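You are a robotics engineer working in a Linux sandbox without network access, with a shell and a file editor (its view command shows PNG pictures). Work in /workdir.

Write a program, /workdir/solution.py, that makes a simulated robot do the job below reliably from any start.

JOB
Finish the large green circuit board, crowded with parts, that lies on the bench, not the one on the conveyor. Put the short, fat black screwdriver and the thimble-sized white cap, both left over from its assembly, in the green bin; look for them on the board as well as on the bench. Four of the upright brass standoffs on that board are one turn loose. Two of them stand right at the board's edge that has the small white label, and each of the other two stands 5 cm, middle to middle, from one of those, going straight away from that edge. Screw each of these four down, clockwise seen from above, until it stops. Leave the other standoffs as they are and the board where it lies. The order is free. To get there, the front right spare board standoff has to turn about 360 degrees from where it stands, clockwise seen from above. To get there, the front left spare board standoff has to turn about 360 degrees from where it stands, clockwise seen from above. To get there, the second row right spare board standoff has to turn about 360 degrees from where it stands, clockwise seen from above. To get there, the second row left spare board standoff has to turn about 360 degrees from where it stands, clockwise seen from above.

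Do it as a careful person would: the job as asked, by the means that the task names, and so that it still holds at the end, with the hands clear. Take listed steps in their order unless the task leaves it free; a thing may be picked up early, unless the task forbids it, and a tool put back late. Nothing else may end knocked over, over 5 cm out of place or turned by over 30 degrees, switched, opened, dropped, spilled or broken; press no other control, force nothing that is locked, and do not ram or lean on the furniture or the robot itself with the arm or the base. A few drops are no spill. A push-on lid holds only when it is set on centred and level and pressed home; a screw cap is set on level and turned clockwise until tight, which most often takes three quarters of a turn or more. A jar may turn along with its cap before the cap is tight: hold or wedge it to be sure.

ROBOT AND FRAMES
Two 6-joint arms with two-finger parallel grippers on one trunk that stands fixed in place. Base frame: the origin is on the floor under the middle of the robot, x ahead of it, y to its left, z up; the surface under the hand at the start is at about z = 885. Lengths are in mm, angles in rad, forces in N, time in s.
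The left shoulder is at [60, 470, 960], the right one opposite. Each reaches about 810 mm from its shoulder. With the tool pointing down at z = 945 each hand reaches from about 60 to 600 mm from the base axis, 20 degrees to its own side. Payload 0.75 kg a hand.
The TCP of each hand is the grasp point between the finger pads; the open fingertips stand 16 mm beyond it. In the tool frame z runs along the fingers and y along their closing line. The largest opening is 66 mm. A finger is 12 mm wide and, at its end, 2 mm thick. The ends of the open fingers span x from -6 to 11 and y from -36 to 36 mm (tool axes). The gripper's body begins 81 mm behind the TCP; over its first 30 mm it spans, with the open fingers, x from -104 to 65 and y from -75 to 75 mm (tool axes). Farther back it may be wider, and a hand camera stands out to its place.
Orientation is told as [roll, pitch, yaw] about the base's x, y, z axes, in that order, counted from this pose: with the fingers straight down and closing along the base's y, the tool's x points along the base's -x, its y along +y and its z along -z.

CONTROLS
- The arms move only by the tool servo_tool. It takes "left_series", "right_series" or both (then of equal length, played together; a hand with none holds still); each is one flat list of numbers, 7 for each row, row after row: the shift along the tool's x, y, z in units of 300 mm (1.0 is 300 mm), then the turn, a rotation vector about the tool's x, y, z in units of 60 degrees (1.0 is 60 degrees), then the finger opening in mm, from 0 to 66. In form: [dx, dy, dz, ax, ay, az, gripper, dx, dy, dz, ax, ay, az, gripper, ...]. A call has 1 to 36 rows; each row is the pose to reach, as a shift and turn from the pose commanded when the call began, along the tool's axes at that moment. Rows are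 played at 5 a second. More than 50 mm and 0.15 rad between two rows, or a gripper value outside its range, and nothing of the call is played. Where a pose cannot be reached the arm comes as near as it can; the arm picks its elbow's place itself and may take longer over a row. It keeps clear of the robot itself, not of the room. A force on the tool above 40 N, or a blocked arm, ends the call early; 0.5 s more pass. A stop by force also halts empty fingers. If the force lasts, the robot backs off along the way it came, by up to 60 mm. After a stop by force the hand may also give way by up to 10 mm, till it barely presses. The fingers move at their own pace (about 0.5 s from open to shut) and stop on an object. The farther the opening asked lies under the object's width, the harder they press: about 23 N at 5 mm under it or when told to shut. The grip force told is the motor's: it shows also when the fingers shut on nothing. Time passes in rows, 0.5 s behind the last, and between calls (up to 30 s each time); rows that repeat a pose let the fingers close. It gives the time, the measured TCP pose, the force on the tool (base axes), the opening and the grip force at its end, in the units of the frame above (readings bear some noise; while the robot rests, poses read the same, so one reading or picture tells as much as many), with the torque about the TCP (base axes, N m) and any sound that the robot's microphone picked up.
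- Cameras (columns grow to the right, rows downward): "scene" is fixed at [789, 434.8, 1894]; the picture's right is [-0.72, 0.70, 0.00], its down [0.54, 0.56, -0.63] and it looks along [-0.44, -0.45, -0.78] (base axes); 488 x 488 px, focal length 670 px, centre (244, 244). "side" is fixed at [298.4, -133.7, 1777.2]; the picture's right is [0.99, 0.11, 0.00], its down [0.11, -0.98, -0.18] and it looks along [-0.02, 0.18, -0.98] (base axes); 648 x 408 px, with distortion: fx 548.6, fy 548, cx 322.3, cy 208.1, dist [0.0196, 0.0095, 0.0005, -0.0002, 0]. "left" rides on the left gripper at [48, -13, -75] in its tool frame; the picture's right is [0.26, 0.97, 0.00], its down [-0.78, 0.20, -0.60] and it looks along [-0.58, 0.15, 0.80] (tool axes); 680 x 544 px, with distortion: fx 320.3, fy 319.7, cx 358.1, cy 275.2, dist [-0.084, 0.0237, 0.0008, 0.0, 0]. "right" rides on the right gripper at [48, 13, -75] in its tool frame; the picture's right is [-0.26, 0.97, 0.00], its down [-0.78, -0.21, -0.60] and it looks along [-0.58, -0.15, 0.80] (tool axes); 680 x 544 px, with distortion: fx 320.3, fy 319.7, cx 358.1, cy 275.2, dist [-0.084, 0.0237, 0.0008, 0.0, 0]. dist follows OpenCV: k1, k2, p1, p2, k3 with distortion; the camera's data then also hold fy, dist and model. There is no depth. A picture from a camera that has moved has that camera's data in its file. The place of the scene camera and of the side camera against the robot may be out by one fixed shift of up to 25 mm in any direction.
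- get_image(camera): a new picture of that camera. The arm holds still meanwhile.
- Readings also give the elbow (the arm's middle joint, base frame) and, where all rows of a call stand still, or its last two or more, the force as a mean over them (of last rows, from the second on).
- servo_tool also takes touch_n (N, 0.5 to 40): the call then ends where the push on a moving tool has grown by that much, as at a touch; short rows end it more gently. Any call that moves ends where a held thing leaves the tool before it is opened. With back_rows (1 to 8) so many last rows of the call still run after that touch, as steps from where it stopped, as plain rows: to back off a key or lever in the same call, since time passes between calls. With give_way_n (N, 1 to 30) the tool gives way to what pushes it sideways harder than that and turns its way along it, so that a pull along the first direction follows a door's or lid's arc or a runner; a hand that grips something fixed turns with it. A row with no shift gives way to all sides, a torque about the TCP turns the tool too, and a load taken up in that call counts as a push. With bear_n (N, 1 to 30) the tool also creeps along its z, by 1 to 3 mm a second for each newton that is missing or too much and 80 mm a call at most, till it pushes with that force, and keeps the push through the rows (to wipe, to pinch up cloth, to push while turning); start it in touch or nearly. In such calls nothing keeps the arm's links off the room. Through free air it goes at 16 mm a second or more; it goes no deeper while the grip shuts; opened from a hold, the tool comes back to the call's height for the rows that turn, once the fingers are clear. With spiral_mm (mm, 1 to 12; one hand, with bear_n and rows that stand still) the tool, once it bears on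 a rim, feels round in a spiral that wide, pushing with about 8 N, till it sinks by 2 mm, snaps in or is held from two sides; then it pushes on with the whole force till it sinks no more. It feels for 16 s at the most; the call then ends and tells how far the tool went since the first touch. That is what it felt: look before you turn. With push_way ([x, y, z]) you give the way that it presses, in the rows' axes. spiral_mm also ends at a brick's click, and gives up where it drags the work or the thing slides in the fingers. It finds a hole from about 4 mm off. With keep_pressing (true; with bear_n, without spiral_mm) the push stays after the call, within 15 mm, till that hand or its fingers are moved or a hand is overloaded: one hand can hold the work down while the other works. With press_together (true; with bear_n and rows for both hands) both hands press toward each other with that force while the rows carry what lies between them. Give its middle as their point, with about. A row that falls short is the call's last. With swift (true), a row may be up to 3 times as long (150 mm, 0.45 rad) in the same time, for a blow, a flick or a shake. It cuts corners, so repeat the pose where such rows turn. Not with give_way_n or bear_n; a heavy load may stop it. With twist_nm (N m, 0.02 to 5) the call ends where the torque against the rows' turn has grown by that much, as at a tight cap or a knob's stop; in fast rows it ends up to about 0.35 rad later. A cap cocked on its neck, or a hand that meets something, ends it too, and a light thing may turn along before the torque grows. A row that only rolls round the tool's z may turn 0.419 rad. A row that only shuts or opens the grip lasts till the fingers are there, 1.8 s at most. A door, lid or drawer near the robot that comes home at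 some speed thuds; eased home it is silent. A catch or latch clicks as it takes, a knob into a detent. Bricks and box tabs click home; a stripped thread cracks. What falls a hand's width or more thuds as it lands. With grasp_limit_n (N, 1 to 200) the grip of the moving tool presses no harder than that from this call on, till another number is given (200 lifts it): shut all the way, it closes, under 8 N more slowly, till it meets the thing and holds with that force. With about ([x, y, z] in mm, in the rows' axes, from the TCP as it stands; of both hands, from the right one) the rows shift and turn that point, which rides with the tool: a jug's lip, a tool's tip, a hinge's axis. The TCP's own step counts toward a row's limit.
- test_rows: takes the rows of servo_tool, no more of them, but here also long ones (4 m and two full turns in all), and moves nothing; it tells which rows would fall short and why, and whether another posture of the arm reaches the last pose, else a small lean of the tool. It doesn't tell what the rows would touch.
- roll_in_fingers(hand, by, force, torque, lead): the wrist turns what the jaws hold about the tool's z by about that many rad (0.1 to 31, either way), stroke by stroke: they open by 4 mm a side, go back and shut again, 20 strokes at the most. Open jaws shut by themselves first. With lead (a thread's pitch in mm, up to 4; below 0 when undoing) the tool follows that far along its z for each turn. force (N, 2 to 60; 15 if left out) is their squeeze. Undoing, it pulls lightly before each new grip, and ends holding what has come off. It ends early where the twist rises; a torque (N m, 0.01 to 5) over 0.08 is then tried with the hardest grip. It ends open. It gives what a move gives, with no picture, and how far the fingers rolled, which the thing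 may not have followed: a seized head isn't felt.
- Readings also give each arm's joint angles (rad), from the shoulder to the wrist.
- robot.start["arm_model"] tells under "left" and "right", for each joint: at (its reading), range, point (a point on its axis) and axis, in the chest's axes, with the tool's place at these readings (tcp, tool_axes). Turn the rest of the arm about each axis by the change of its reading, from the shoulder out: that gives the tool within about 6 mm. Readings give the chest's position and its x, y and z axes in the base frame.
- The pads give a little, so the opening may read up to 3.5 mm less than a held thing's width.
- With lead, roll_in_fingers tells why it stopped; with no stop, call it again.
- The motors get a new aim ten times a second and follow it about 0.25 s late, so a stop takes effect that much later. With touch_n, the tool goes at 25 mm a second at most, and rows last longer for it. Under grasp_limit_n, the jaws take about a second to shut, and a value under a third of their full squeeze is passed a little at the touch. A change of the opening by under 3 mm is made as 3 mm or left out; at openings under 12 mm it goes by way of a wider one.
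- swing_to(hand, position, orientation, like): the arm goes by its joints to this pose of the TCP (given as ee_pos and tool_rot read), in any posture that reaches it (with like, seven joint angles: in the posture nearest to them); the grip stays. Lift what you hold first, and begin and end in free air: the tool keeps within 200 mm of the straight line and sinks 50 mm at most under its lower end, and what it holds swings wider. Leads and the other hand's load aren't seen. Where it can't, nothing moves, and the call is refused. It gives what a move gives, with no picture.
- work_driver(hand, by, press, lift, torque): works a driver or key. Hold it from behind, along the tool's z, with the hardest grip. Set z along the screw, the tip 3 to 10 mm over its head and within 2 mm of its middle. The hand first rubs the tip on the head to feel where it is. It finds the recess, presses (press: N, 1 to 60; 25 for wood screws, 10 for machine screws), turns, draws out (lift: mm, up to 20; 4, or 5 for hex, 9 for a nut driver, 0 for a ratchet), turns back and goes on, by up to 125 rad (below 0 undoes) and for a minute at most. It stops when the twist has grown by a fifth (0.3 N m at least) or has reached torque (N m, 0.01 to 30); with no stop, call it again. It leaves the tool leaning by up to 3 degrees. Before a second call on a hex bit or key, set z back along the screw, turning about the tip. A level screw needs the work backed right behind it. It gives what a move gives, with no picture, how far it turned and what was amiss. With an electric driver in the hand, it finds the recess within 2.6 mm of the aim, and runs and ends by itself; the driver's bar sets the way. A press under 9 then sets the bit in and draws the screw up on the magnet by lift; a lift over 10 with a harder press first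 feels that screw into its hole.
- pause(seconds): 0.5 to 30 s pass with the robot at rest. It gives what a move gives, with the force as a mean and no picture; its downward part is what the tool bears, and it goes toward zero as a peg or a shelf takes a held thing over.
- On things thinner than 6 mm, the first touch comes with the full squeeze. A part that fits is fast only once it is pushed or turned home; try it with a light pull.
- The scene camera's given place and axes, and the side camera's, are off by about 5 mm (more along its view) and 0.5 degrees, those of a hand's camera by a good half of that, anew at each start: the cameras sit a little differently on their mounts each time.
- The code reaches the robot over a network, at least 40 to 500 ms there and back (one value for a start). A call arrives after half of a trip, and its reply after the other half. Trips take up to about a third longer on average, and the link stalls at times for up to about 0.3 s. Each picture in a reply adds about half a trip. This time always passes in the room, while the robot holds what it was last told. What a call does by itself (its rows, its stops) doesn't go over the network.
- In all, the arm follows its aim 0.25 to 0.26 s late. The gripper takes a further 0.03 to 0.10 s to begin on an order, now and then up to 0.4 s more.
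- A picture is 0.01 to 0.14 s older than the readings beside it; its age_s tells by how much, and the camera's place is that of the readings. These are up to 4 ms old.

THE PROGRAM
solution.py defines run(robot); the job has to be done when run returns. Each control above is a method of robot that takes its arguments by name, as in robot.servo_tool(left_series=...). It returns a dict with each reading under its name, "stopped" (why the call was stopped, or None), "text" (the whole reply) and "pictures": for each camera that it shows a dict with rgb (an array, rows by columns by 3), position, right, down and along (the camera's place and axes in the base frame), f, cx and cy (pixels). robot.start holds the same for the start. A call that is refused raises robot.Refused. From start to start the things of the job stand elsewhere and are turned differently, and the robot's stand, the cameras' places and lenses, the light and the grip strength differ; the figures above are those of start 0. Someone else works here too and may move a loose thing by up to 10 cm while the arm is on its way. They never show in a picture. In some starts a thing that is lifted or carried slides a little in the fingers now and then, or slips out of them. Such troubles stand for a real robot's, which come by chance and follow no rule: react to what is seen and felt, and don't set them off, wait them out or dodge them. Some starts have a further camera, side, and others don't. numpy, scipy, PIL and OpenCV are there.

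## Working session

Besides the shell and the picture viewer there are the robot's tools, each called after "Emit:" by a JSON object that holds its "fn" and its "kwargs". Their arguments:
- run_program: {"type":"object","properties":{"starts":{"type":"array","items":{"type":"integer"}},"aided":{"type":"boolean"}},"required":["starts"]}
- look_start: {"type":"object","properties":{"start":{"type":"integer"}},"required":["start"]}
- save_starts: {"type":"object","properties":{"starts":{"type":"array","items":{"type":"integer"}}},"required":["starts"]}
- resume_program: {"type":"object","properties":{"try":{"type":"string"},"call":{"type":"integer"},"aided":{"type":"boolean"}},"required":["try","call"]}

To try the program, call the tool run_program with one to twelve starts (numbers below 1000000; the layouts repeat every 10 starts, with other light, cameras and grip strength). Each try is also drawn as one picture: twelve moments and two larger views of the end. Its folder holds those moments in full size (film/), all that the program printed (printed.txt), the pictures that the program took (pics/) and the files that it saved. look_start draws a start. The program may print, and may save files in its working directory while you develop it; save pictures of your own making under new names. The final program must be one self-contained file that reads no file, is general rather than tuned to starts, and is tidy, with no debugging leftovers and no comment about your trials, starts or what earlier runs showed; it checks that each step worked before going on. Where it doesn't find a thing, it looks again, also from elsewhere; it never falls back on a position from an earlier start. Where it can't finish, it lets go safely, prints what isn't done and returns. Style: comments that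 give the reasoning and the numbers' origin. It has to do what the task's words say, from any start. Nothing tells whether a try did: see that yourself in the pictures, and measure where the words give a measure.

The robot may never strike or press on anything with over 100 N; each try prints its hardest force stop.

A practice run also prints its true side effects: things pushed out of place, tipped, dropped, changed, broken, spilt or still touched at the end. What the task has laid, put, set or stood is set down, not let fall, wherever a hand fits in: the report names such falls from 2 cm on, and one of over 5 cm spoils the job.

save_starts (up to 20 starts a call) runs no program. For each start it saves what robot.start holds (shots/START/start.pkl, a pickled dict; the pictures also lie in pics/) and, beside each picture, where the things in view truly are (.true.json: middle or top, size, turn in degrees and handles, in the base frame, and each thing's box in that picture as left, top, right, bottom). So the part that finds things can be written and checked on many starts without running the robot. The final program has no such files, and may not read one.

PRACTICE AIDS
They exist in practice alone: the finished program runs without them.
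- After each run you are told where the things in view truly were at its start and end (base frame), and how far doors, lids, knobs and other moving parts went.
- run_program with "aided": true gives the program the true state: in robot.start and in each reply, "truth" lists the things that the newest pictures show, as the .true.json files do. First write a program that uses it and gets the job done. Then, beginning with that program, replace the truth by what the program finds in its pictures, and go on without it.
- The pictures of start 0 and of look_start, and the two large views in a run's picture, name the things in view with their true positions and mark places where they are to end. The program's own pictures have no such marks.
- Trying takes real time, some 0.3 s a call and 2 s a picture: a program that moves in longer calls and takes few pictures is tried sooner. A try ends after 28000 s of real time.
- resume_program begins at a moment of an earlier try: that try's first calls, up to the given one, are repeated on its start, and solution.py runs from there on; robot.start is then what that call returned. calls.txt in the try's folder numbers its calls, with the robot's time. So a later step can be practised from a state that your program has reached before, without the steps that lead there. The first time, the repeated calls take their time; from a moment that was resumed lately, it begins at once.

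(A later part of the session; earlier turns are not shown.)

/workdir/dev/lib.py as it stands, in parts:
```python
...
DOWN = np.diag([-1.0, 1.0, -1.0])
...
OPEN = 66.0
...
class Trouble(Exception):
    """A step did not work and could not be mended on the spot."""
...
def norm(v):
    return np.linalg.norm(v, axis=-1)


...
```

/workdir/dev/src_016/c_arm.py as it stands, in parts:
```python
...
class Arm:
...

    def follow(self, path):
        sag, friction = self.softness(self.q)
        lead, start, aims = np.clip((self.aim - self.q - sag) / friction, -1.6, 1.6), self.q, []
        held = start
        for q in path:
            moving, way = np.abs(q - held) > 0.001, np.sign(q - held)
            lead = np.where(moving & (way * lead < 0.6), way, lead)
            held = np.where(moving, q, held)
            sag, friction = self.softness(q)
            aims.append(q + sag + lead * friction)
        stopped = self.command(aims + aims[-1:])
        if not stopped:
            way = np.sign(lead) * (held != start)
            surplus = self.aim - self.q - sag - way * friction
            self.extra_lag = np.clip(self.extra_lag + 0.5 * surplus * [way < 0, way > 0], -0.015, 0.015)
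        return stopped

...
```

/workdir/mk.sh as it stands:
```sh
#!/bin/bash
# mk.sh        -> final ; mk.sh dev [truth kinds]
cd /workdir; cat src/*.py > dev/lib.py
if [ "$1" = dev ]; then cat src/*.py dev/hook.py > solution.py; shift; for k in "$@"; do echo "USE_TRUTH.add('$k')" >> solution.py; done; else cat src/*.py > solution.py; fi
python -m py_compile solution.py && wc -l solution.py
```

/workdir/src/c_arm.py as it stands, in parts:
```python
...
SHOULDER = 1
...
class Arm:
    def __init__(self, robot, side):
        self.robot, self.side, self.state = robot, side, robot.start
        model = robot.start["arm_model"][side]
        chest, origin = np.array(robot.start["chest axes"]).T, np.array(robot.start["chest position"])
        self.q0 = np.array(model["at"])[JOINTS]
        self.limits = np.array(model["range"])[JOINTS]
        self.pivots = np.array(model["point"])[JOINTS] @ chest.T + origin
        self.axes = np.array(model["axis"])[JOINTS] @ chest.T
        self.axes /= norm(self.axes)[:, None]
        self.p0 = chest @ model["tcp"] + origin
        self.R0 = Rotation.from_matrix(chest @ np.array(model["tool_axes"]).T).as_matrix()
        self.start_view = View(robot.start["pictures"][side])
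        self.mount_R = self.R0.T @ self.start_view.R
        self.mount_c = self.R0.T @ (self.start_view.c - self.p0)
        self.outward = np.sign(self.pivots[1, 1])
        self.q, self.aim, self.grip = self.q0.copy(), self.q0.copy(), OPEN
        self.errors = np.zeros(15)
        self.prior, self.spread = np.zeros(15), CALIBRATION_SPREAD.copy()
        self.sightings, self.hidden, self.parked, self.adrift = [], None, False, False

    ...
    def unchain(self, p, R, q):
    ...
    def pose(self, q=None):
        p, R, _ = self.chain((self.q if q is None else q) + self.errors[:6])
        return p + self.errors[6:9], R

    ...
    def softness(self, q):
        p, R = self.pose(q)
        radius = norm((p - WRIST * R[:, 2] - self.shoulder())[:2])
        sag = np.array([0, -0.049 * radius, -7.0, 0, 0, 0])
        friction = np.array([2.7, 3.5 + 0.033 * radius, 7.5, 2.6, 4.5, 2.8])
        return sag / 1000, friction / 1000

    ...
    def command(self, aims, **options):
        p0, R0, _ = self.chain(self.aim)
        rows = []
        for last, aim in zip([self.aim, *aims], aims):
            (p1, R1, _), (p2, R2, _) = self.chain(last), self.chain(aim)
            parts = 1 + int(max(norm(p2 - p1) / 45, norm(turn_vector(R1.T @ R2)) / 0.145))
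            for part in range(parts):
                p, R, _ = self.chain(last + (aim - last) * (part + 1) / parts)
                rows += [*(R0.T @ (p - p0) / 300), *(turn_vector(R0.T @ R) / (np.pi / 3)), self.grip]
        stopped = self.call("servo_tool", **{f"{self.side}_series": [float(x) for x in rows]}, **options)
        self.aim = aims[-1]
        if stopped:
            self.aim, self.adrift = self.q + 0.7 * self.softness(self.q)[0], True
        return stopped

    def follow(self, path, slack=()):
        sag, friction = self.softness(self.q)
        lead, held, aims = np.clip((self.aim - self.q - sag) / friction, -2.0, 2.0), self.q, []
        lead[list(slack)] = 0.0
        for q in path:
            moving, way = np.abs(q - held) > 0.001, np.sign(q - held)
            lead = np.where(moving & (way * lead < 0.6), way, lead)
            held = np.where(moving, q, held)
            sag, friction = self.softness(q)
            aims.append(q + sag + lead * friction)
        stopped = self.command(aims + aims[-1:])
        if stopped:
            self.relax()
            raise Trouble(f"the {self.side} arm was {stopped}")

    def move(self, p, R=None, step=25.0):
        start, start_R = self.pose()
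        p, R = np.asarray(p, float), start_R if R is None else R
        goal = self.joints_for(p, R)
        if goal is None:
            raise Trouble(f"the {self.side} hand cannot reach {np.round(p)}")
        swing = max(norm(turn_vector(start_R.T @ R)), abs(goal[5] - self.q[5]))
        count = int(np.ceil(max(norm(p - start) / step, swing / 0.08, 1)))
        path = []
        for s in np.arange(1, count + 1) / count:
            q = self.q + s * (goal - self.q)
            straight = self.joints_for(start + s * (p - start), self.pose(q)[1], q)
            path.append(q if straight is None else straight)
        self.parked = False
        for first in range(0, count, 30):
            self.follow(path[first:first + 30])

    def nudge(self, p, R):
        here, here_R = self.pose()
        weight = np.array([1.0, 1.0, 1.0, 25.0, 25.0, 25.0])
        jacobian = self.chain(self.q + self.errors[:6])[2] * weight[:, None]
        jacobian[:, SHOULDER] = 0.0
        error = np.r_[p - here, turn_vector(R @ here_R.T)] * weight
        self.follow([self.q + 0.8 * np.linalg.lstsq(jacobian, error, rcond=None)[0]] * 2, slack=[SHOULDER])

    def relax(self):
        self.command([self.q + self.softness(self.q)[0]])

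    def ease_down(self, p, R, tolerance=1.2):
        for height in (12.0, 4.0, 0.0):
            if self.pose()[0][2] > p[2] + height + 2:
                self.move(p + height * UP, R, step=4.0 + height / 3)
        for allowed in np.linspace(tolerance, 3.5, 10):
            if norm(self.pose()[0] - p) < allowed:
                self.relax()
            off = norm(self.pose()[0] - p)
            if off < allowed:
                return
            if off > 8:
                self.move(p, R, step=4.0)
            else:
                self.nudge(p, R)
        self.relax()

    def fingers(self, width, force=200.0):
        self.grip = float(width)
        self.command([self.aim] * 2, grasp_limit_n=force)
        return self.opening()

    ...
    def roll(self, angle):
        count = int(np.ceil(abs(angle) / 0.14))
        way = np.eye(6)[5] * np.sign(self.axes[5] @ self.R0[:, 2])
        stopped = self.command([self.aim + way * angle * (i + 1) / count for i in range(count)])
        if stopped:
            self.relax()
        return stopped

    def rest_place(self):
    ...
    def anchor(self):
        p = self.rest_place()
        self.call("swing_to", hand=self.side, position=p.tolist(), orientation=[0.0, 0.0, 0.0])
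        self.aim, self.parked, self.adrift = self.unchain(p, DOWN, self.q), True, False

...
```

```bash
cd /workdir; python - <<'E'
s=open('src/c_arm.py').read()
old=s[s.index("    def follow(self, path"):s.index("    def move(self, p")]
new='''    def follow(self, path):
        sag, friction = self.softness(self.q)
        offset = np.clip(self.aim - self.q - sag - self.way * friction, -0.03, 0.03)
        held, aims = self.q, []
        for q in path:
            moving = np.abs(q - held) > 0.001
            self.way, held = np.where(moving, np.sign(q - held), self.way), np.where(moving, q, held)
            sag, friction = self.softness(q)
            aims.append(q + sag + self.way * friction + offset * np.exp(-norm((q - self.q)[:5]) / 0.2))
        stopped = self.command(aims + aims[-1:])
        if stopped:
            raise Trouble(f"the {self.side} arm was {stopped}")

'''
s=s.replace(old,new)
s=s.replace("""        self.follow([self.q + 0.8 * np.linalg.lstsq(jacobian, error, rcond=None)[0]] * 2, slack=[SHOULDER])
""","""        self.follow([self.q + 0.8 * np.linalg.lstsq(jacobian, error, rcond=None)[0]] * 2)
""")
s=s.replace("""        self.command([self.q + self.softness(self.q)[0]])
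""","""        if self.way.any():
            slack, self.way = self.aim - self.way * self.softness(self.q)[1], np.zeros(6)
            self.command([slack] * 2)
""")
old=s[s.index("        for allowed in np.linspace"):s.index("    def fingers(")]
new='''        self.relax()
        for allowed in np.linspace(tolerance, 3.0, 8):
            off = norm(self.pose()[0] - p)
            if off < allowed:
                return
            if off > 7:
                self.move(p, R, step=4.0)
            else:
                self.nudge(p, R)
            self.relax()

'''
s=s.replace(old,new)
s=s.replace("""        for height in (12.0, 4.0, 0.0):
            if self.pose()[0][2] > p[2] + height + 2:""","""        for height in (12.0, 4.0, 0.0):
            if self.pose()[0][2] > p[2] + max(height + 2, 5 * (not self.way.any())):""")
s=s.replace("""            self.aim, self.adrift = self.q + 0.7 * self.softness(self.q)[0], True
""","""            self.aim, self.way, self.adrift = self.q + 0.7 * self.softness(self.q)[0], np.zeros(6), True
""")
s=s.replace("""        stopped = self.command([self.aim + way * angle * (i + 1) / count for i in range(count)])
        if stopped:
            self.relax()
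        return stopped
""","""        return self.command([self.aim + way * angle * (i + 1) / count for i in range(count)])
""")
s=s.replace("self.q, self.aim, self.grip = self.q0.copy(), self.q0.copy(), OPEN","self.q, self.aim, self.way, self.grip = self.q0, self.q0, np.zeros(6), OPEN")
s=s.replace("self.aim, self.parked, self.adrift = self.unchain(p, DOWN, self.q), True, False","self.aim, self.way, self.parked, self.adrift = self.unchain(p, DOWN, self.q), np.zeros(6), True, False")
open('src/c_arm.py','w').write(s)
E
sed -n '/    def follow/,/    def opening/p' src/c_arm.py
```

```text
    def follow(self, path):
        sag, friction = self.softness(self.q)
        offset = np.clip(self.aim - self.q - sag - self.way * friction, -0.03, 0.03)
        held, aims = self.q, []
        for q in path:
            moving = np.abs(q - held) > 0.001
            self.way, held = np.where(moving, np.sign(q - held), self.way), np.where(moving, q, held)
            sag, friction = self.softness(q)
            aims.append(q + sag + self.way * friction + offset * np.exp(-norm((q - self.q)[:5]) / 0.2))
        stopped = self.command(aims + aims[-1:])
        if stopped:
            raise Trouble(f"the {self.side} arm was {stopped}")

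    def move(self, p, R=None, step=25.0):
        start, start_R = self.pose()
        p, R = np.asarray(p, float), start_R if R is None else R
        goal = self.joints_for(p, R)
        if goal is None:
            raise Trouble(f"the {self.side} hand cannot reach {np.round(p)}")
        swing = max(norm(turn_vector(start_R.T @ R)), abs(goal[5] - self.q[5]))
        count = int(np.ceil(max(norm(p - start) / step, swing / 0.08, 1)))
        path = []
        for s in np.arange(1, count + 1) / count:
            q = self.q + s * (goal - self.q)
            straight = self.joints_for(start + s * (p - start), self.pose(q)[1], q)
            path.append(q if straight is None else straight)
        self.parked = False
        for first in range(0, count, 30):
            self.follow(path[first:first + 30])

    def nudge(self, p, R):
        here, here_R = self.pose()
        weight = np.array([1.0, 1.0, 1.0, 25.0, 25.0, 25.0])
        jacobian = self.chain(self.q + self.errors[:6])[2] * weight[:, None]
        jacobian[:, SHOULDER] = 0.0
        error = np.r_[p - here, turn_vector(R @ here_R.T)] * weight
        self.follow([self.q + 0.8 * np.linalg.lstsq(jacobian, error, rcond=None)[0]] * 2)

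    def relax(self):
        if self.way.any():
            slack, self.way = self.aim - self.way * self.softness(self.q)[1], np.zeros(6)
            self.command([slack] * 2)

    def ease_down(self, p, R, tolerance=1.2):
        for height in (12.0, 4.0, 0.0):
            if self.pose()[0][2] > p[2] + max(height + 2, 5 * (not self.way.any())):
                self.move(p + height * UP, R, step=4.0 + height / 3)
        self.relax()
        for allowed in np.linspace(tolerance, 3.0, 8):
            off = norm(self.pose()[0] - p)
            if off < allowed:
                return
            if off > 7:
                self.move(p, R, step=4.0)
            else:
                self.nudge(p, R)
            self.relax()

    def fingers(self, width, force=200.0):
        self.grip = float(width)
        self.command([self.aim] * 2, grasp_limit_n=force)
        return self.opening()

    def opening(self):
```

```bash
cd /workdir; python - <<'E'
s=open('src/c_arm.py').read()
s=s.replace("p[2] + max(height + 2, 5 * (not self.way.any())):","p[2] + height + 3:")
open('src/c_arm.py','w').write(s)
E
./mk.sh dev; cat > dev/x15.py <<'E'
import pickle,glob,sys,numpy as np
rows={}
for d in sorted(glob.glob(sys.argv[1])):
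    for who,n,off in pickle.load(open(d+'/log.pkl','rb'))['ed']: rows.setdefault(who,[]).append((n,np.linalg.norm(off),off[2]))
for k,r in rows.items():
    r=np.array(r); print(k,len(r),'calls %.1f max %d'%(r[:,0].mean(),r[:,0].max()),'off',np.round(np.percentile(r[:,1],[50,90,100]),1),'z',np.round(np.percentile(r[:,2],[0,50,100]),1))
E
python dev/x15.py 'runs/018_*'
```

```text
1348 solution.py
straddle 54 calls 6.5 max 19 off [1.  1.9 8.8] z [-1.4 -0.   8.7]
stroke 71 calls 5.1 max 16 off [1.1 2.4 9.5] z [-1.7  0.4  8.9]
pick 13 calls 8.5 max 16 off [1.2 4.  7.3] z [-2.   0.6  6.9]
set_down 13 calls 3.9 max 4 off [1.2 1.9 2. ] z [-0.8  0.1  1.4]
```

Emit:
{"fn": "run_program", "kwargs": {"starts": [70,57,68,75], "aided": true}}

```text
start 70: the program ran to its end; ended at 580 s after 339 calls; force stops 0; side effects: none; picture: runs/019_start70/film.png
truly, at the start (base frame, mm): stubby screwdriver middle [460.0, 70.0, 903.0], turned -90.0 degrees; green pass bin top [353.0, -125.0, 888.0], turned 13.0 degrees; front right spare board standoff middle [311.0, -8.0, 903.0], turned to 1080.0 degrees (shut 0.0, open 1440.0); front left spare board standoff middle [314.0, 147.0, 903.0], turned to 1080.0 degrees (shut 0.0, open 1440.0); second row right spare board standoff middle [364.0, -6.0, 903.0], turned to 1080.0 degrees (shut 0.0, open 1440.0); second row left spare board standoff middle [364.0, 152.0, 903.0], turned to 1080.0 degrees (shut 0.0, open 1440.0); white dust cap middle [493.0, -75.0, 894.0], turned 72.0 degrees; green pass bin middle [354.0, -125.0, 907.0], turned 13.0 degrees; left edge near spare board standoff middle [406.0, 208.0, 902.0], turned to 1440.0 degrees (shut 0.0, open 1440.0); third row left spare board standoff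 middle [414.0, 150.0, 902.0], turned to 1440.0 degrees (shut 0.0, open 1440.0); second row middle spare board standoff middle [341.0, 64.0, 902.0], turned to 1440.0 degrees (shut 0.0, open 1440.0); left edge far spare board standoff middle [447.0, 208.0, 902.0], turned to 1440.0 degrees (shut 0.0, open 1440.0); spare circuit board middle [430.0, 100.0, 902.0], turned -90.0 degrees; third row right spare board standoff middle [418.0, 64.0, 902.0], turned to 1440.0 degrees (shut 0.0, open 1440.0); rear left spare board standoff middle [529.0, 143.0, 902.0], turned to 1440.0 degrees (shut 0.0, open 1440.0); rear right spare board standoff middle [532.0, -8.0, 902.0], turned to 1440.0 degrees (shut 0.0, open 1440.0)
truly, at the end (base frame, mm): stubby screwdriver middle [324.0, -131.0, 904.0], turned -166.0 degrees; green pass bin top [353.0, -125.0, 888.0], turned 13.0 degrees; front right spare board standoff middle [311.0, -6.0, 902.0], turned to 1440.0 degrees (shut 0.0, open 1440.0); front left spare board standoff middle [315.0, 148.0, 902.0], turned to 1440.0 degrees (shut 0.0, open 1440.0); second row right spare board standoff middle [364.0, -5.0, 902.0], turned to 1440.0 degrees (shut 0.0, open 1440.0); second row left spare board standoff middle [365.0, 153.0, 902.0], turned to 1440.0 degrees (shut 0.0, open 1440.0); white dust cap middle [403.0, -114.0, 897.0], turned 37.0 degrees; left edge near spare board standoff middle [407.0, 209.0, 902.0], turned to 1440.0 degrees (shut 0.0, open 1440.0); left edge far spare board standoff middle [448.0, 208.0, 902.0], turned to 1440.0 degrees (shut 0.0, open 1440.0); green pass bin middle [354.0, -125.0, 907.0], turned 13.0 degrees; third row left spare board standoff middle [416.0, 151.0, 902.0], turned to 1440.0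 degrees (shut 0.0, open 1440.0); second row middle spare board standoff middle [341.0, 65.0, 902.0], turned to 1440.0 degrees (shut 0.0, open 1440.0); spare circuit board middle [431.0, 101.0, 902.0], turned -90.0 degrees; third row right spare board standoff middle [418.0, 65.0, 902.0], turned to 1440.0 degrees (shut 0.0, open 1440.0); rear left spare board standoff middle [530.0, 143.0, 902.0], turned to 1440.0 degrees (shut 0.0, open 1440.0); amber standoff driver middle [623.0, 380.0, 913.0], turned -180.0 degrees
truly, parts that move: front right spare board standoff turns from 0 (shut) to 1440 (open) degrees: 1080 at the start, 1080 to 1440 on the way, 1440 at the end; front left spare board standoff turns from 0 (shut) to 1440 (open) degrees: 1080 at the start, 1080 to 1440 on the way, 1440 at the end; second row right spare board standoff turns from 0 (shut) to 1440 (open) degrees: 1080 at the start, 1080 to 1440 on the way, 1440 at the end; second row left spare board standoff turns from 0 (shut) to 1440 (open) degrees: 1080 at the start, 1079.9 to 1440 on the way, 1440 at the end; left edge near spare board standoff turns from 0 (shut) to 1440 (open) degrees: 1440 at the start, 1440 to 1440 on the way, 1440 at the end; third row left spare board standoff turns from 0 (shut) to 1440 (open) degrees: 1440 at the start, 1440 to 1440 on the way, 1440 at the end; second row middle spare board standoff turns from 0 (shut) to 1440 (open) degrees: 1440 at the start, 1440 to 1440 on the way, 1440 at the end; left edge far spare board standoff turns from 0 (shut) to 1440 (open) degrees: 1440 at the start, 1440 to 1440 on the way, 1440 at the end
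cal 33; cal 35; front right 1440.0 -0 -1; second row right 1440.0 2 -1; front left 1440.0 -6 -6; second row left 1440.0 -4 -3;    mv driver 336 -129 966 t 21;
   scr right w34 b5 p42 -> [ 342 -115] p21 t21   mv driver 324 -131 904 t 0;   mv st cap 402 -112 948 t 0;
   cap right w17 b5 p12 -> [ 392 -106] p12 t0   mv st cap 403 -114 897 t 0;All four standoffs are tight; the screwdriver and the cap are in the bin.
cpu 32

start 57: the program ran to its end; ended at 682 s after 356 calls; force stops 0; side effects: none; picture: runs/019_start57/film.png
truly, at the start (base frame, mm): stubby screwdriver middle [460.0, 70.0, 903.0], turned -90.0 degrees; green pass bin top [423.0, -225.0, 888.0], turned 119.0 degrees; front right spare board standoff middle [311.0, -8.0, 903.0], turned to 1080.0 degrees (shut 0.0, open 1440.0); front left spare board standoff middle [314.0, 147.0, 903.0], turned to 1080.0 degrees (shut 0.0, open 1440.0); second row right spare board standoff middle [364.0, -6.0, 903.0], turned to 1080.0 degrees (shut 0.0, open 1440.0); second row left spare board standoff middle [364.0, 152.0, 903.0], turned to 1080.0 degrees (shut 0.0, open 1440.0); white dust cap middle [510.0, -53.0, 894.0], turned -88.0 degrees; second row middle spare board standoff middle [341.0, 64.0, 902.0], turned to 1440.0 degrees (shut 0.0, open 1440.0); third row left spare board standoff middle [414.0, 150.0, 902.0], turned to 1440.0 degrees (shut 0.0, open 1440.0); third row right spare board standoff middle [418.0, 64.0, 902.0], turned to 1440.0 degrees (shut 0.0, open 1440.0); spare circuit board middle [430.0, 100.0, 902.0], turned -90.0 degrees; left edge near spare board standoff middle [406.0, 208.0, 902.0], turned to 1440.0 degrees (shut 0.0, open 1440.0); green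 pass bin middle [422.0, -224.0, 907.0], turned 119.0 degrees; left edge far spare board standoff middle [447.0, 208.0, 902.0], turned to 1440.0 degrees (shut 0.0, open 1440.0); rear left spare board standoff middle [529.0, 143.0, 902.0], turned to 1440.0 degrees (shut 0.0, open 1440.0); rear right spare board standoff middle [532.0, -8.0, 902.0], turned to 1440.0 degrees (shut 0.0, open 1440.0)
truly, at the end (base frame, mm): stubby screwdriver middle [415.0, -211.0, 904.0], turned -59.0 degrees; green pass bin top [423.0, -225.0, 888.0], turned 119.0 degrees; front right spare board standoff middle [308.0, -4.0, 902.0], turned to 1440.0 degrees (shut 0.0, open 1440.0); front left spare board standoff middle [313.0, 151.0, 902.0], turned to 1440.0 degrees (shut 0.0, open 1440.0); second row right spare board standoff middle [361.0, -3.0, 902.0], turned to 1440.0 degrees (shut 0.0, open 1440.0); second row left spare board standoff middle [363.0, 155.0, 902.0], turned to 1440.0 degrees (shut 0.0, open 1440.0); white dust cap middle [443.0, -263.0, 897.0], turned -11.0 degrees; left edge near spare board standoff middle [406.0, 211.0, 902.0], turned to 1440.0 degrees (shut 0.0, open 1440.0); green pass bin middle [422.0, -224.0, 907.0], turned 119.0 degrees; left edge far spare board standoff middle [447.0, 210.0, 902.0], turned to 1440.0 degrees (shut 0.0, open 1440.0); third row left spare board standoff middle [414.0, 152.0, 902.0], turned to 1440.0 degrees (shut 0.0, open 1440.0); second row middle spare board standoff middle [339.0, 67.0, 902.0], turned to 1440.0 degrees (shut 0.0, open 1440.0); spare circuit board middle [429.0, 102.0, 902.0], turned -91.0 degrees; third row right spare board standoff middle [416.0, 66.0, 902.0], turned to 1440.0 degrees (shut 0.0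, open 1440.0); rear left spare board standoff middle [528.0, 144.0, 902.0], turned to 1440.0 degrees (shut 0.0, open 1440.0); amber standoff driver middle [623.0, 380.0, 913.0], turned 180.0 degrees
truly, parts that move: front right spare board standoff turns from 0 (shut) to 1440 (open) degrees: 1080 at the start, 1080 to 1440 on the way, 1440 at the end; front left spare board standoff turns from 0 (shut) to 1440 (open) degrees: 1080 at the start, 1080 to 1440 on the way, 1440 at the end; second row right spare board standoff turns from 0 (shut) to 1440 (open) degrees: 1080 at the start, 1080 to 1440 on the way, 1440 at the end; second row left spare board standoff turns from 0 (shut) to 1440 (open) degrees: 1080 at the start, 1079.7 to 1440 on the way, 1440 at the end; second row middle spare board standoff turns from 0 (shut) to 1440 (open) degrees: 1440 at the start, 1440 to 1440 on the way, 1440 at the end; third row left spare board standoff turns from 0 (shut) to 1440 (open) degrees: 1440 at the start, 1440 to 1440 on the way, 1440 at the end; third row right spare board standoff turns from 0 (shut) to 1440 (open) degrees: 1440 at the start, 1440 to 1440 on the way, 1440 at the end; left edge near spare board standoff turns from 0 (shut) to 1440 (open) degrees: 1440 at the start, 1440 to 1440 on the way, 1440 at the end
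cal 34; cal 36; front right 1440.0 3 3; second row right 1440.0 3 4; front left 1440.0 -1 -3; second row left 1440.0 1 5;    none screwdriver 265
   scr left w34 b5 p4 -> [331 -57] p15 t15   mv driver 343 -84 901 t 0;   mv driver 414 -211 956 t 2;
   scr right w33 b11 p0 -> [ 409 -186] p0 t0   mv driver 415 -211 904 t 0;   ERR screwdriver 320 ['look', 'look_at'] [-2.4  6.5] -6 score 0.47
   mv st cap 443 -262 949 t 3;
   cap right w17 b3 p18 -> [ 452 -255] p15 t3   mv st cap 443 -263 897 t 0;All four standoffs are tight; the screwdriver and the cap are in the bin.
cpu 43

start 68: the program ran to its end; ended at 619 s after 324 calls; force stops 0; side effects: none; picture: runs/019_start68/film.png
truly, at the start (base frame, mm): stubby screwdriver middle [460.0, 20.0, 903.0], turned -90.0 degrees; green pass bin top [331.0, -285.0, 888.0], turned -87.0 degrees; front right spare board standoff middle [311.0, -58.0, 903.0], turned to 1080.0 degrees (shut 0.0, open 1440.0); front left spare board standoff middle [314.0, 97.0, 903.0], turned to 1080.0 degrees (shut 0.0, open 1440.0); second row right spare board standoff middle [364.0, -56.0, 903.0], turned to 1080.0 degrees (shut 0.0, open 1440.0); second row left spare board standoff middle [364.0, 102.0, 903.0], turned to 1080.0 degrees (shut 0.0, open 1440.0); white dust cap middle [520.0, -214.0, 894.0], turned 2.0 degrees; second row middle spare board standoff middle [341.0, 14.0, 902.0], turned to 1440.0 degrees (shut 0.0, open 1440.0); green pass bin middle [331.0, -286.0, 907.0], turned -87.0 degrees; third row left spare board standoff middle [414.0, 100.0, 902.0], turned to 1440.0 degrees (shut 0.0, open 1440.0); left edge near spare board standoff middle [406.0, 158.0, 902.0], turned to 1440.0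 degrees (shut 0.0, open 1440.0); third row right spare board standoff middle [418.0, 14.0, 902.0], turned to 1440.0 degrees (shut 0.0, open 1440.0); spare circuit board middle [430.0, 50.0, 902.0], turned -90.0 degrees; left edge far spare board standoff middle [447.0, 158.0, 902.0], turned to 1440.0 degrees (shut 0.0, open 1440.0); rear left spare board standoff middle [529.0, 93.0, 902.0], turned to 1440.0 degrees (shut 0.0, open 1440.0); rear right spare board standoff middle [532.0, -58.0, 902.0], turned to 1440.0 degrees (shut 0.0, open 1440.0)
truly, at the end (base frame, mm): stubby screwdriver middle [333.0, -282.0, 904.0], turned -86.0 degrees; green pass bin top [331.0, -285.0, 888.0], turned -87.0 degrees; front right spare board standoff middle [309.0, -53.0, 902.0], turned to 1440.0 degrees (shut 0.0, open 1440.0); front left spare board standoff middle [313.0, 101.0, 902.0], turned to 1440.0 degrees (shut 0.0, open 1440.0); second row right spare board standoff middle [362.0, -53.0, 902.0], turned to 1440.0 degrees (shut 0.0, open 1440.0); second row left spare board standoff middle [363.0, 105.0, 902.0], turned to 1440.0 degrees (shut 0.0, open 1440.0); white dust cap middle [308.0, -315.0, 897.0], turned -20.0 degrees; green pass bin middle [331.0, -286.0, 907.0], turned -87.0 degrees; left edge near spare board standoff middle [406.0, 161.0, 902.0], turned to 1440.0 degrees (shut 0.0, open 1440.0); left edge far spare board standoff middle [447.0, 160.0, 902.0], turned to 1440.0 degrees (shut 0.0, open 1440.0); third row left spare board standoff middle [414.0, 103.0, 902.0], turned to 1440.0 degrees (shut 0.0, open 1440.0); spare circuit board middle [429.0, 53.0, 902.0], turned -91.0 degrees; second row middle spare board standoff middle [339.0, 18.0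, 902.0], turned to 1440.0 degrees (shut 0.0, open 1440.0); rear left spare board standoff middle [528.0, 95.0, 902.0], turned to 1440.0 degrees (shut 0.0, open 1440.0); third row right spare board standoff middle [416.0, 17.0, 902.0], turned to 1440.0 degrees (shut 0.0, open 1440.0); rear right spare board standoff middle [530.0, -56.0, 902.0], turned to 1440.0 degrees (shut 0.0, open 1440.0)
truly, parts that move: front right spare board standoff turns from 0 (shut) to 1440 (open) degrees: 1080 at the start, 1080 to 1440 on the way, 1440 at the end; front left spare board standoff turns from 0 (shut) to 1440 (open) degrees: 1080 at the start, 1080 to 1440 on the way, 1440 at the end; second row right spare board standoff turns from 0 (shut) to 1440 (open) degrees: 1080 at the start, 1080 to 1440 on the way, 1440 at the end; second row left spare board standoff turns from 0 (shut) to 1440 (open) degrees: 1080 at the start, 1079.9 to 1440 on the way, 1440 at the end; second row middle spare board standoff turns from 0 (shut) to 1440 (open) degrees: 1440 at the start, 1440 to 1440 on the way, 1440 at the end; third row left spare board standoff turns from 0 (shut) to 1440 (open) degrees: 1440 at the start, 1440 to 1440 on the way, 1440 at the end; left edge near spare board standoff turns from 0 (shut) to 1440 (open) degrees: 1440 at the start, 1440 to 1440 on the way, 1440 at the end; third row right spare board standoff turns from 0 (shut) to 1440 (open) degrees: 1440 at the start, 1440 to 1440 on the way, 1440 at the end
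cal 35; cal 25; front right 1440.0 7 6;    mv driver 461 23 903 t 0;second row right 1440.0 9 8;    mv driver 458 24 903 t 0;front left 1440.0 1 3; second row left 1440.0 5 3;    none screwdriver 260   mv driver 330 -272 966 t 21;
   scr right w34 b6 p33 -> [ 347 -273] p12 t21   mv driver 333 -282 904 t 0;   mv st cap 307 -316 950 t 0;
   cap right w17 b3 p0 -> [ 335 -338] p0 t0   mv st cap 308 -315 897 t 0;All four standoffs are tight; the screwdriver and the cap are in the bin.
cpu 28

start 75: the program ran to its end; ended at 510 s after 309 calls; force stops 0; side effects: none; picture: runs/019_start75/film.png
truly, at the start (base frame, mm): stubby screwdriver middle [410.0, 120.0, 903.0], turned -90.0 degrees; green pass bin top [338.0, -101.0, 888.0], turned -60.0 degrees; front right spare board standoff middle [261.0, 42.0, 903.0], turned to 1080.0 degrees (shut 0.0, open 1440.0); front left spare board standoff middle [264.0, 197.0, 903.0], turned to 1080.0 degrees (shut 0.0, open 1440.0); second row right spare board standoff middle [314.0, 44.0, 903.0], turned to 1080.0 degrees (shut 0.0, open 1440.0); second row left spare board standoff middle [314.0, 202.0, 903.0], turned to 1080.0 degrees (shut 0.0, open 1440.0); white dust cap middle [452.0, 3.0, 894.0], turned -89.0 degrees; green pass bin middle [339.0, -102.0, 907.0], turned -60.0 degrees; third row left spare board standoff middle [364.0, 200.0, 902.0], turned to 1440.0 degrees (shut 0.0, open 1440.0); second row middle spare board standoff middle [291.0, 114.0, 902.0], turned to 1440.0 degrees (shut 0.0, open 1440.0); left edge near spare board standoff middle [356.0, 258.0, 902.0], turned to 1440.0 degrees (shut 0.0, open 1440.0); spare circuit board middle [380.0, 150.0, 902.0], turned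 -90.0 degrees; third row right spare board standoff middle [368.0, 114.0, 902.0], turned to 1440.0 degrees (shut 0.0, open 1440.0); left edge far spare board standoff middle [397.0, 258.0, 902.0], turned to 1440.0 degrees (shut 0.0, open 1440.0); rear left spare board standoff middle [479.0, 193.0, 902.0], turned to 1440.0 degrees (shut 0.0, open 1440.0); rear right spare board standoff middle [482.0, 42.0, 902.0], turned to 1440.0 degrees (shut 0.0, open 1440.0)
truly, at the end (base frame, mm): stubby screwdriver middle [337.0, -98.0, 904.0], turned -58.0 degrees; green pass bin top [338.0, -101.0, 888.0], turned -59.0 degrees; front right spare board standoff middle [260.0, 45.0, 902.0], turned to 1440.0 degrees (shut 0.0, open 1440.0); front left spare board standoff middle [265.0, 199.0, 902.0], turned to 1440.0 degrees (shut 0.0, open 1440.0); second row right spare board standoff middle [313.0, 46.0, 902.0], turned to 1440.0 degrees (shut 0.0, open 1440.0); second row left spare board standoff middle [315.0, 204.0, 902.0], turned to 1440.0 degrees (shut 0.0, open 1440.0); white dust cap middle [375.0, -122.0, 897.0], turned -107.0 degrees; left edge near spare board standoff middle [357.0, 259.0, 902.0], turned to 1440.0 degrees (shut 0.0, open 1440.0); third row left spare board standoff middle [365.0, 201.0, 902.0], turned to 1440.0 degrees (shut 0.0, open 1440.0); left edge far spare board standoff middle [398.0, 259.0, 902.0], turned to 1440.0 degrees (shut 0.0, open 1440.0); second row middle spare board standoff middle [291.0, 116.0, 902.0], turned to 1440.0 degrees (shut 0.0, open 1440.0); spare circuit board middle [380.0, 151.0, 902.0], turned -91.0 degrees; third row right spare board standoff middle [368.0, 115.0, 902.0], turned to 1440.0 degrees (shut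 0.0, open 1440.0); rear left spare board standoff middle [480.0, 194.0, 902.0], turned to 1440.0 degrees (shut 0.0, open 1440.0); green pass bin middle [339.0, -102.0, 907.0], turned -59.0 degrees; amber standoff driver middle [573.0, 430.0, 913.0], turned -180.0 degrees
truly, parts that move: front right spare board standoff turns from 0 (shut) to 1440 (open) degrees: 1080 at the start, 1080 to 1440 on the way, 1440 at the end; front left spare board standoff turns from 0 (shut) to 1440 (open) degrees: 1080 at the start, 1080 to 1440 on the way, 1440 at the end; second row right spare board standoff turns from 0 (shut) to 1440 (open) degrees: 1080 at the start, 1079.5 to 1440 on the way, 1440 at the end; second row left spare board standoff turns from 0 (shut) to 1440 (open) degrees: 1080 at the start, 1079.9 to 1440 on the way, 1440 at the end; third row left spare board standoff turns from 0 (shut) to 1440 (open) degrees: 1440 at the start, 1440 to 1440 on the way, 1440 at the end; second row middle spare board standoff turns from 0 (shut) to 1440 (open) degrees: 1440 at the start, 1440 to 1440 on the way, 1440 at the end; left edge near spare board standoff turns from 0 (shut) to 1440 (open) degrees: 1440 at the start, 1440 to 1440 on the way, 1440 at the end; third row right spare board standoff turns from 0 (shut) to 1440 (open) degrees: 1440 at the start, 1440 to 1440 on the way, 1440 at the end
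cal 33; cal 30; front right 1440.0 -5 -5; second row right 1440.0 -1 -2; front left 1440.0 -7 -8; second row left 1440.0 -4 -2;    mv driver 331 -85 967 t 20;
   scr left w34 b7 p0 -> [315 -39] p21 t21   mv driver 337 -98 904 t 0;   mv st cap 377 -121 949 t 3;
   cap right w17 b4 p18 -> [368 -90] p15 t3   mv st cap 375 -122 897 t 0;All four standoffs are tight; the screwdriver and the cap are in the bin.
cpu 42
```

```bash
cd /workdir && cat mk.sh && wc -l src/*.py dev/hook.py && cat src/a_geom.py src/b_board.py
```

```text
#!/bin/bash
# mk.sh        -> final ; mk.sh dev [truth kinds]
cd /workdir; cat src/*.py > dev/lib.py
if [ "$1" = dev ]; then cat src/*.py dev/hook.py > solution.py; shift; for k in "$@"; do echo "USE_TRUTH.add('$k')" >> solution.py; done; else cat src/*.py > solution.py; fi
python -m py_compile solution.py && wc -l solution.py
  101 src/a_geom.py
  113 src/b_board.py
  293 src/c_arm.py
  254 src/d_things.py
  102 src/e_plan.py
  399 src/f_job.py
   86 dev/hook.py
 1348 total
import contextlib
import copy
import itertools

import cv2
import numpy as np
from scipy.optimize import least_squares
from scipy.spatial.transform import Rotation

BENCH = 885.0
UP = np.array([0.0, 0.0, 1.0])
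DOWN = np.diag([-1.0, 1.0, -1.0])
TIP = 16.5
OPEN = 66.0
REACH = 585.0

BOARD_HALF = np.array([128.0, 114.0])
STANDOFF_TOP = BENCH + 32.5
STANDOFFS = np.array([
    [-119.0, -107.8], [-116.0, 47.0], [-66.0, -106.3], [-66.0, 52.0], [-89.0, -36.1],
    [-15.6, 49.9], [-12.0, -36.1], [-24.0, 108.0], [17.0, 108.0], [102.0, -107.8], [98.9, 43.2]])


class Trouble(Exception):
    """A step did not work and could not be mended on the spot."""


def turn(vector):
    return cv2.Rodrigues(np.asarray(vector, float))[0]


def turn_vector(matrix):
    return Rotation.from_matrix(matrix).as_rotvec()


def heading(angle):
    return np.array([np.cos(angle), np.sin(angle), 0.0])


def norm(v):
    return np.linalg.norm(v, axis=-1)


def grid(centre, half, step, z):
    t = np.arange(-half, half + step / 2, step)
    x, y = np.meshgrid(centre[0] + t, centre[1] + t, indexing="ij")
    return np.dstack([x, y, np.full_like(x, z)])


class Place:
    """Where something lies on the bench and how it is turned."""

    def __init__(self, xy, yaw=0.0, score=0.0):
        self.xy, self.yaw, self.score = np.array(xy[:2], float), float(yaw), float(score)

    def world(self, points):
        return np.asarray(points, float) @ turn(UP * self.yaw).T + [*self.xy, 0.0]

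    def local(self, points):
        return (np.asarray(points, float) - [*self.xy, 0.0]) @ turn(UP * self.yaw)


class View:
    def __init__(self, picture):
        self.K = np.array([[picture["f"], 0, picture["cx"]], [0, picture["fy"], picture["cy"]], [0, 0, 1.0]])
        self.dist = np.array(picture["dist"], float)
        axes = np.column_stack([picture["right"], picture["down"], picture["along"]])
        self.R = Rotation.from_matrix(axes).as_matrix()
        self.c = np.array(picture["position"], float)
        self.rgb = picture["rgb"].astype(np.float32)
        pixels = self.rgb[::4, ::4].reshape(-1, 3)
        high, low = pixels.max(1), pixels.min(1)
        pale = pixels[(low >= 0.7 * high) & (low >= 0.6 * np.percentile(low, 97))]
        self.image = self.rgb / np.maximum(np.median(pale if len(pale) else pixels, 0), 1.0)

    def project(self, points):
        cam = (np.asarray(points, float) - self.c) @ self.R
        depth = np.maximum(cam[..., 2], 1e-3)
        x, y = cam[..., 0] / depth, cam[..., 1] / depth
        r2 = np.minimum(x * x + y * y, 4.0)
        k1, k2, p1, p2, k3 = self.dist
        gain = 1 + r2 * (k1 + r2 * (k2 + r2 * k3))
        u = x * gain + 2 * p1 * x * y + p2 * (r2 + 2 * x * x)
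        v = y * gain + 2 * p2 * x * y + p1 * (r2 + 2 * y * y)
        return np.stack([self.K[0, 0] * u + self.K[0, 2], self.K[1, 1] * v + self.K[1, 2]], -1)

    def on_plane(self, pixels, z):
        pixels = np.asarray(pixels, float).reshape(-1, 1, 2)
        flat = cv2.undistortPointsIter(pixels, self.K, self.dist, None, None, (3, 20, 1e-4))[:, 0]
        rays = np.column_stack([flat, np.ones(len(flat))]) @ self.R.T
        return self.c + rays * ((z - self.c[2]) / np.minimum(rays[:, 2], -1e-3))[:, None]


def sample(image, pixels, how=cv2.INTER_LINEAR):
    pixels = np.clip(pixels, -9, 9999).astype(np.float32)
    return cv2.remap(image, pixels[..., 0], pixels[..., 1], how)


def shifted(image, rows, columns):
    return cv2.warpAffine(image, np.float32([[1, 0, -columns], [0, 1, -rows]]), image.shape[1::-1])


def standoff_tops(board):
    return board.world(np.column_stack([STANDOFFS, np.full(len(STANDOFFS), STANDOFF_TOP)]))


def find_rings(view, centre, half, step=0.4, close=False):
    plane = grid(centre, half, step, STANDOFF_TOP)
    flat = sample(view.image, view.project(plane), cv2.INTER_CUBIC)
    light = cv2.GaussianBlur(0.6 * flat[..., 0] + 0.4 * flat[..., 1], (0, 0), 0.35 / step)
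    yellow = flat[..., 0] - flat[..., 2]
    darkest, ring, brass = np.full_like(light, np.inf), np.zeros_like(light), np.zeros_like(light)
    for angle in np.arange(12) * np.pi / 6:
        offset = 2.3 / step * heading(angle)[:2]
        there = shifted(light, *offset)
        darkest = np.minimum(darkest, there)
        ring += there / 12
        brass += shifted(yellow, *offset) / 12
    score = (darkest - light) / (ring + 0.1)
    peaks = score == cv2.dilate(score, np.ones((9, 9)))
    if close:
        peaks &= (score > 0.24) & (ring > 0.12) & ((brass > 0.1 * ring) | (ring > 1.0))
    else:
        peaks &= (score > 0.1) & (ring > 0.55) & (brass > 0.04 * ring) & (brass < 0.5 * ring)
        score = score * ring
    found, hole, span = [], ring - light, np.arange(-3, 4)
    for i, j in np.argwhere(peaks[3:-3, 3:-3]) + 3:
        weight = hole[i - 3:i + 4, j - 3:j + 4]
        weight = np.maximum(weight - 0.6 * weight.max(), 0)
        middle = np.array([weight.sum(1) @ span, weight.sum(0) @ span, 0]) / weight.sum()
        found.append((score[i, j], plane[i, j] + step * middle))
    found.sort(key=lambda item: -item[0])
    return view.project(np.array([point for _, point in found[:30]]).reshape(-1, 3))


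def pair_up(view, tops, rings, tolerance):
    if not len(rings):
        return np.zeros(0, int), rings
    near = norm(view.on_plane(rings, STANDOFF_TOP)[None] - tops[:, None]) < tolerance
    seen = np.nonzero(near.any(1))[0]
    return seen, rings[near.argmax(1)[seen]]


def align(view, points, pixels, angle, shift):
    R, c = view.R, view.c

    def misfit(x):
        view.R, view.c = turn(x[:3]) @ R, c + x[3:]
        return np.r_[(view.project(points) - pixels).ravel() / 0.4, x[:3] / angle, x[3:] / shift]

    return misfit(least_squares(misfit, np.zeros(6), x_scale=[0.01] * 3 + [1.0] * 3, loss="soft_l1").x)


def recognise_board(view):
    rings = find_rings(view, view.on_plane([[view.K[0, 2], 170]], STANDOFF_TOP)[0], 280, 0.5)
    if len(rings) < 5:
        return None
    seen = view.on_plane(rings, STANDOFF_TOP) @ [1, 1j, 0]
    model = STANDOFFS @ [1, 1j]
    i, j = np.triu_indices(len(seen), 1)
    k, l = np.array(list(itertools.permutations(range(len(model)), 2))).T
    factor = (seen[j] - seen[i])[:, None] / (model[l] - model[k])
    a, b = np.nonzero(np.abs(np.abs(factor) - 1) < 0.15)
    factor = factor[a, b]
    origin = seen[i[a]] - factor * model[k[b]]
    apart = np.abs((origin[:, None] + factor[:, None] * model)[..., None] - seen)
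    votes = np.maximum(0, 1 - (apart.min(2) / 7) ** 2).sum(1)
    R, c, best = view.R, view.c, None
    for guess in np.argsort(-votes)[:10]:
        board = Place([origin[guess].real, origin[guess].imag], np.angle(factor[guess]))
        tops = standoff_tops(board)
        which = np.nonzero(apart[guess].min(1) < 4)[0]
        pixels = rings[apart[guess].argmin(1)[which]]
        for tolerance in (4.0, 1.5, 0.7):
            if len(which) < 3:
                break
            view.R, view.c = R, c
            align(view, tops[which], pixels, 0.06, 30.0)
            which, pixels = pair_up(view, tops, rings, tolerance)
        plausible = norm(turn_vector(view.R @ R.T)[:2]) < 0.2 and abs(view.c[2] - c[2]) < 35
        if plausible and len(which) >= (len(best[1]) + 1 if best else 5):
            best = board, which, pixels
    view.R, view.c = R, c
    return best


def follow_board(view, board, target=None):
    tops = standoff_tops(board)
    which, pixels = pair_up(view, tops, find_rings(view, board.xy, 160, close=True), 7.0)
    pivot = tops.mean(0) if target is None else tops[target]

    def misfit(x):
        points = (tops[which] - pivot) @ turn(x[:3]).T + pivot + x[3:]
        return np.r_[x / [0.006, 0.006, 0.02, 5.0, 5.0, 1.5], (view.project(points) - pixels).ravel() / 0.6]

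    while len(which) >= 3 or target in which:
        x = least_squares(misfit, np.zeros(6), x_scale=[0.01] * 3 + [1.0] * 3, loss="soft_l1").x
        miss = norm(misfit(x)[6:].reshape(-1, 2))
        if miss.max() < 3:
            middle = turn(UP * x[2]) @ (np.append(board.xy, STANDOFF_TOP) - pivot) + pivot + x[3:]
            return Place(middle, board.yaw + x[2]), pivot + x[3:]
        worst = (miss * (which != target)).argmax()
        which, pixels = np.delete(which, worst), np.delete(pixels, worst, 0)
    return None


def hexagon_angle(view, top):
    points = grid(top, 6.0, 0.2, top[2])
    outward = ((points - top) @ [1, 1j, 0])[..., None]
    picture = np.log(np.maximum(sample(view.image, view.project(points), cv2.INTER_CUBIC), 0) + 0.1)
    along_x, along_y = np.gradient(cv2.GaussianBlur(picture, (0, 0), 0.6), axis=(0, 1))
    normal = np.arctan2(along_y, along_x)
    on_rim = np.exp(-((np.abs(outward) - 3.2) / 0.5) ** 2) * (np.abs(np.cos(normal - np.angle(outward))) > 0.8)
    return np.angle((on_rim * np.hypot(along_x, along_y) * np.exp(6j * normal)).sum()) / 6
```

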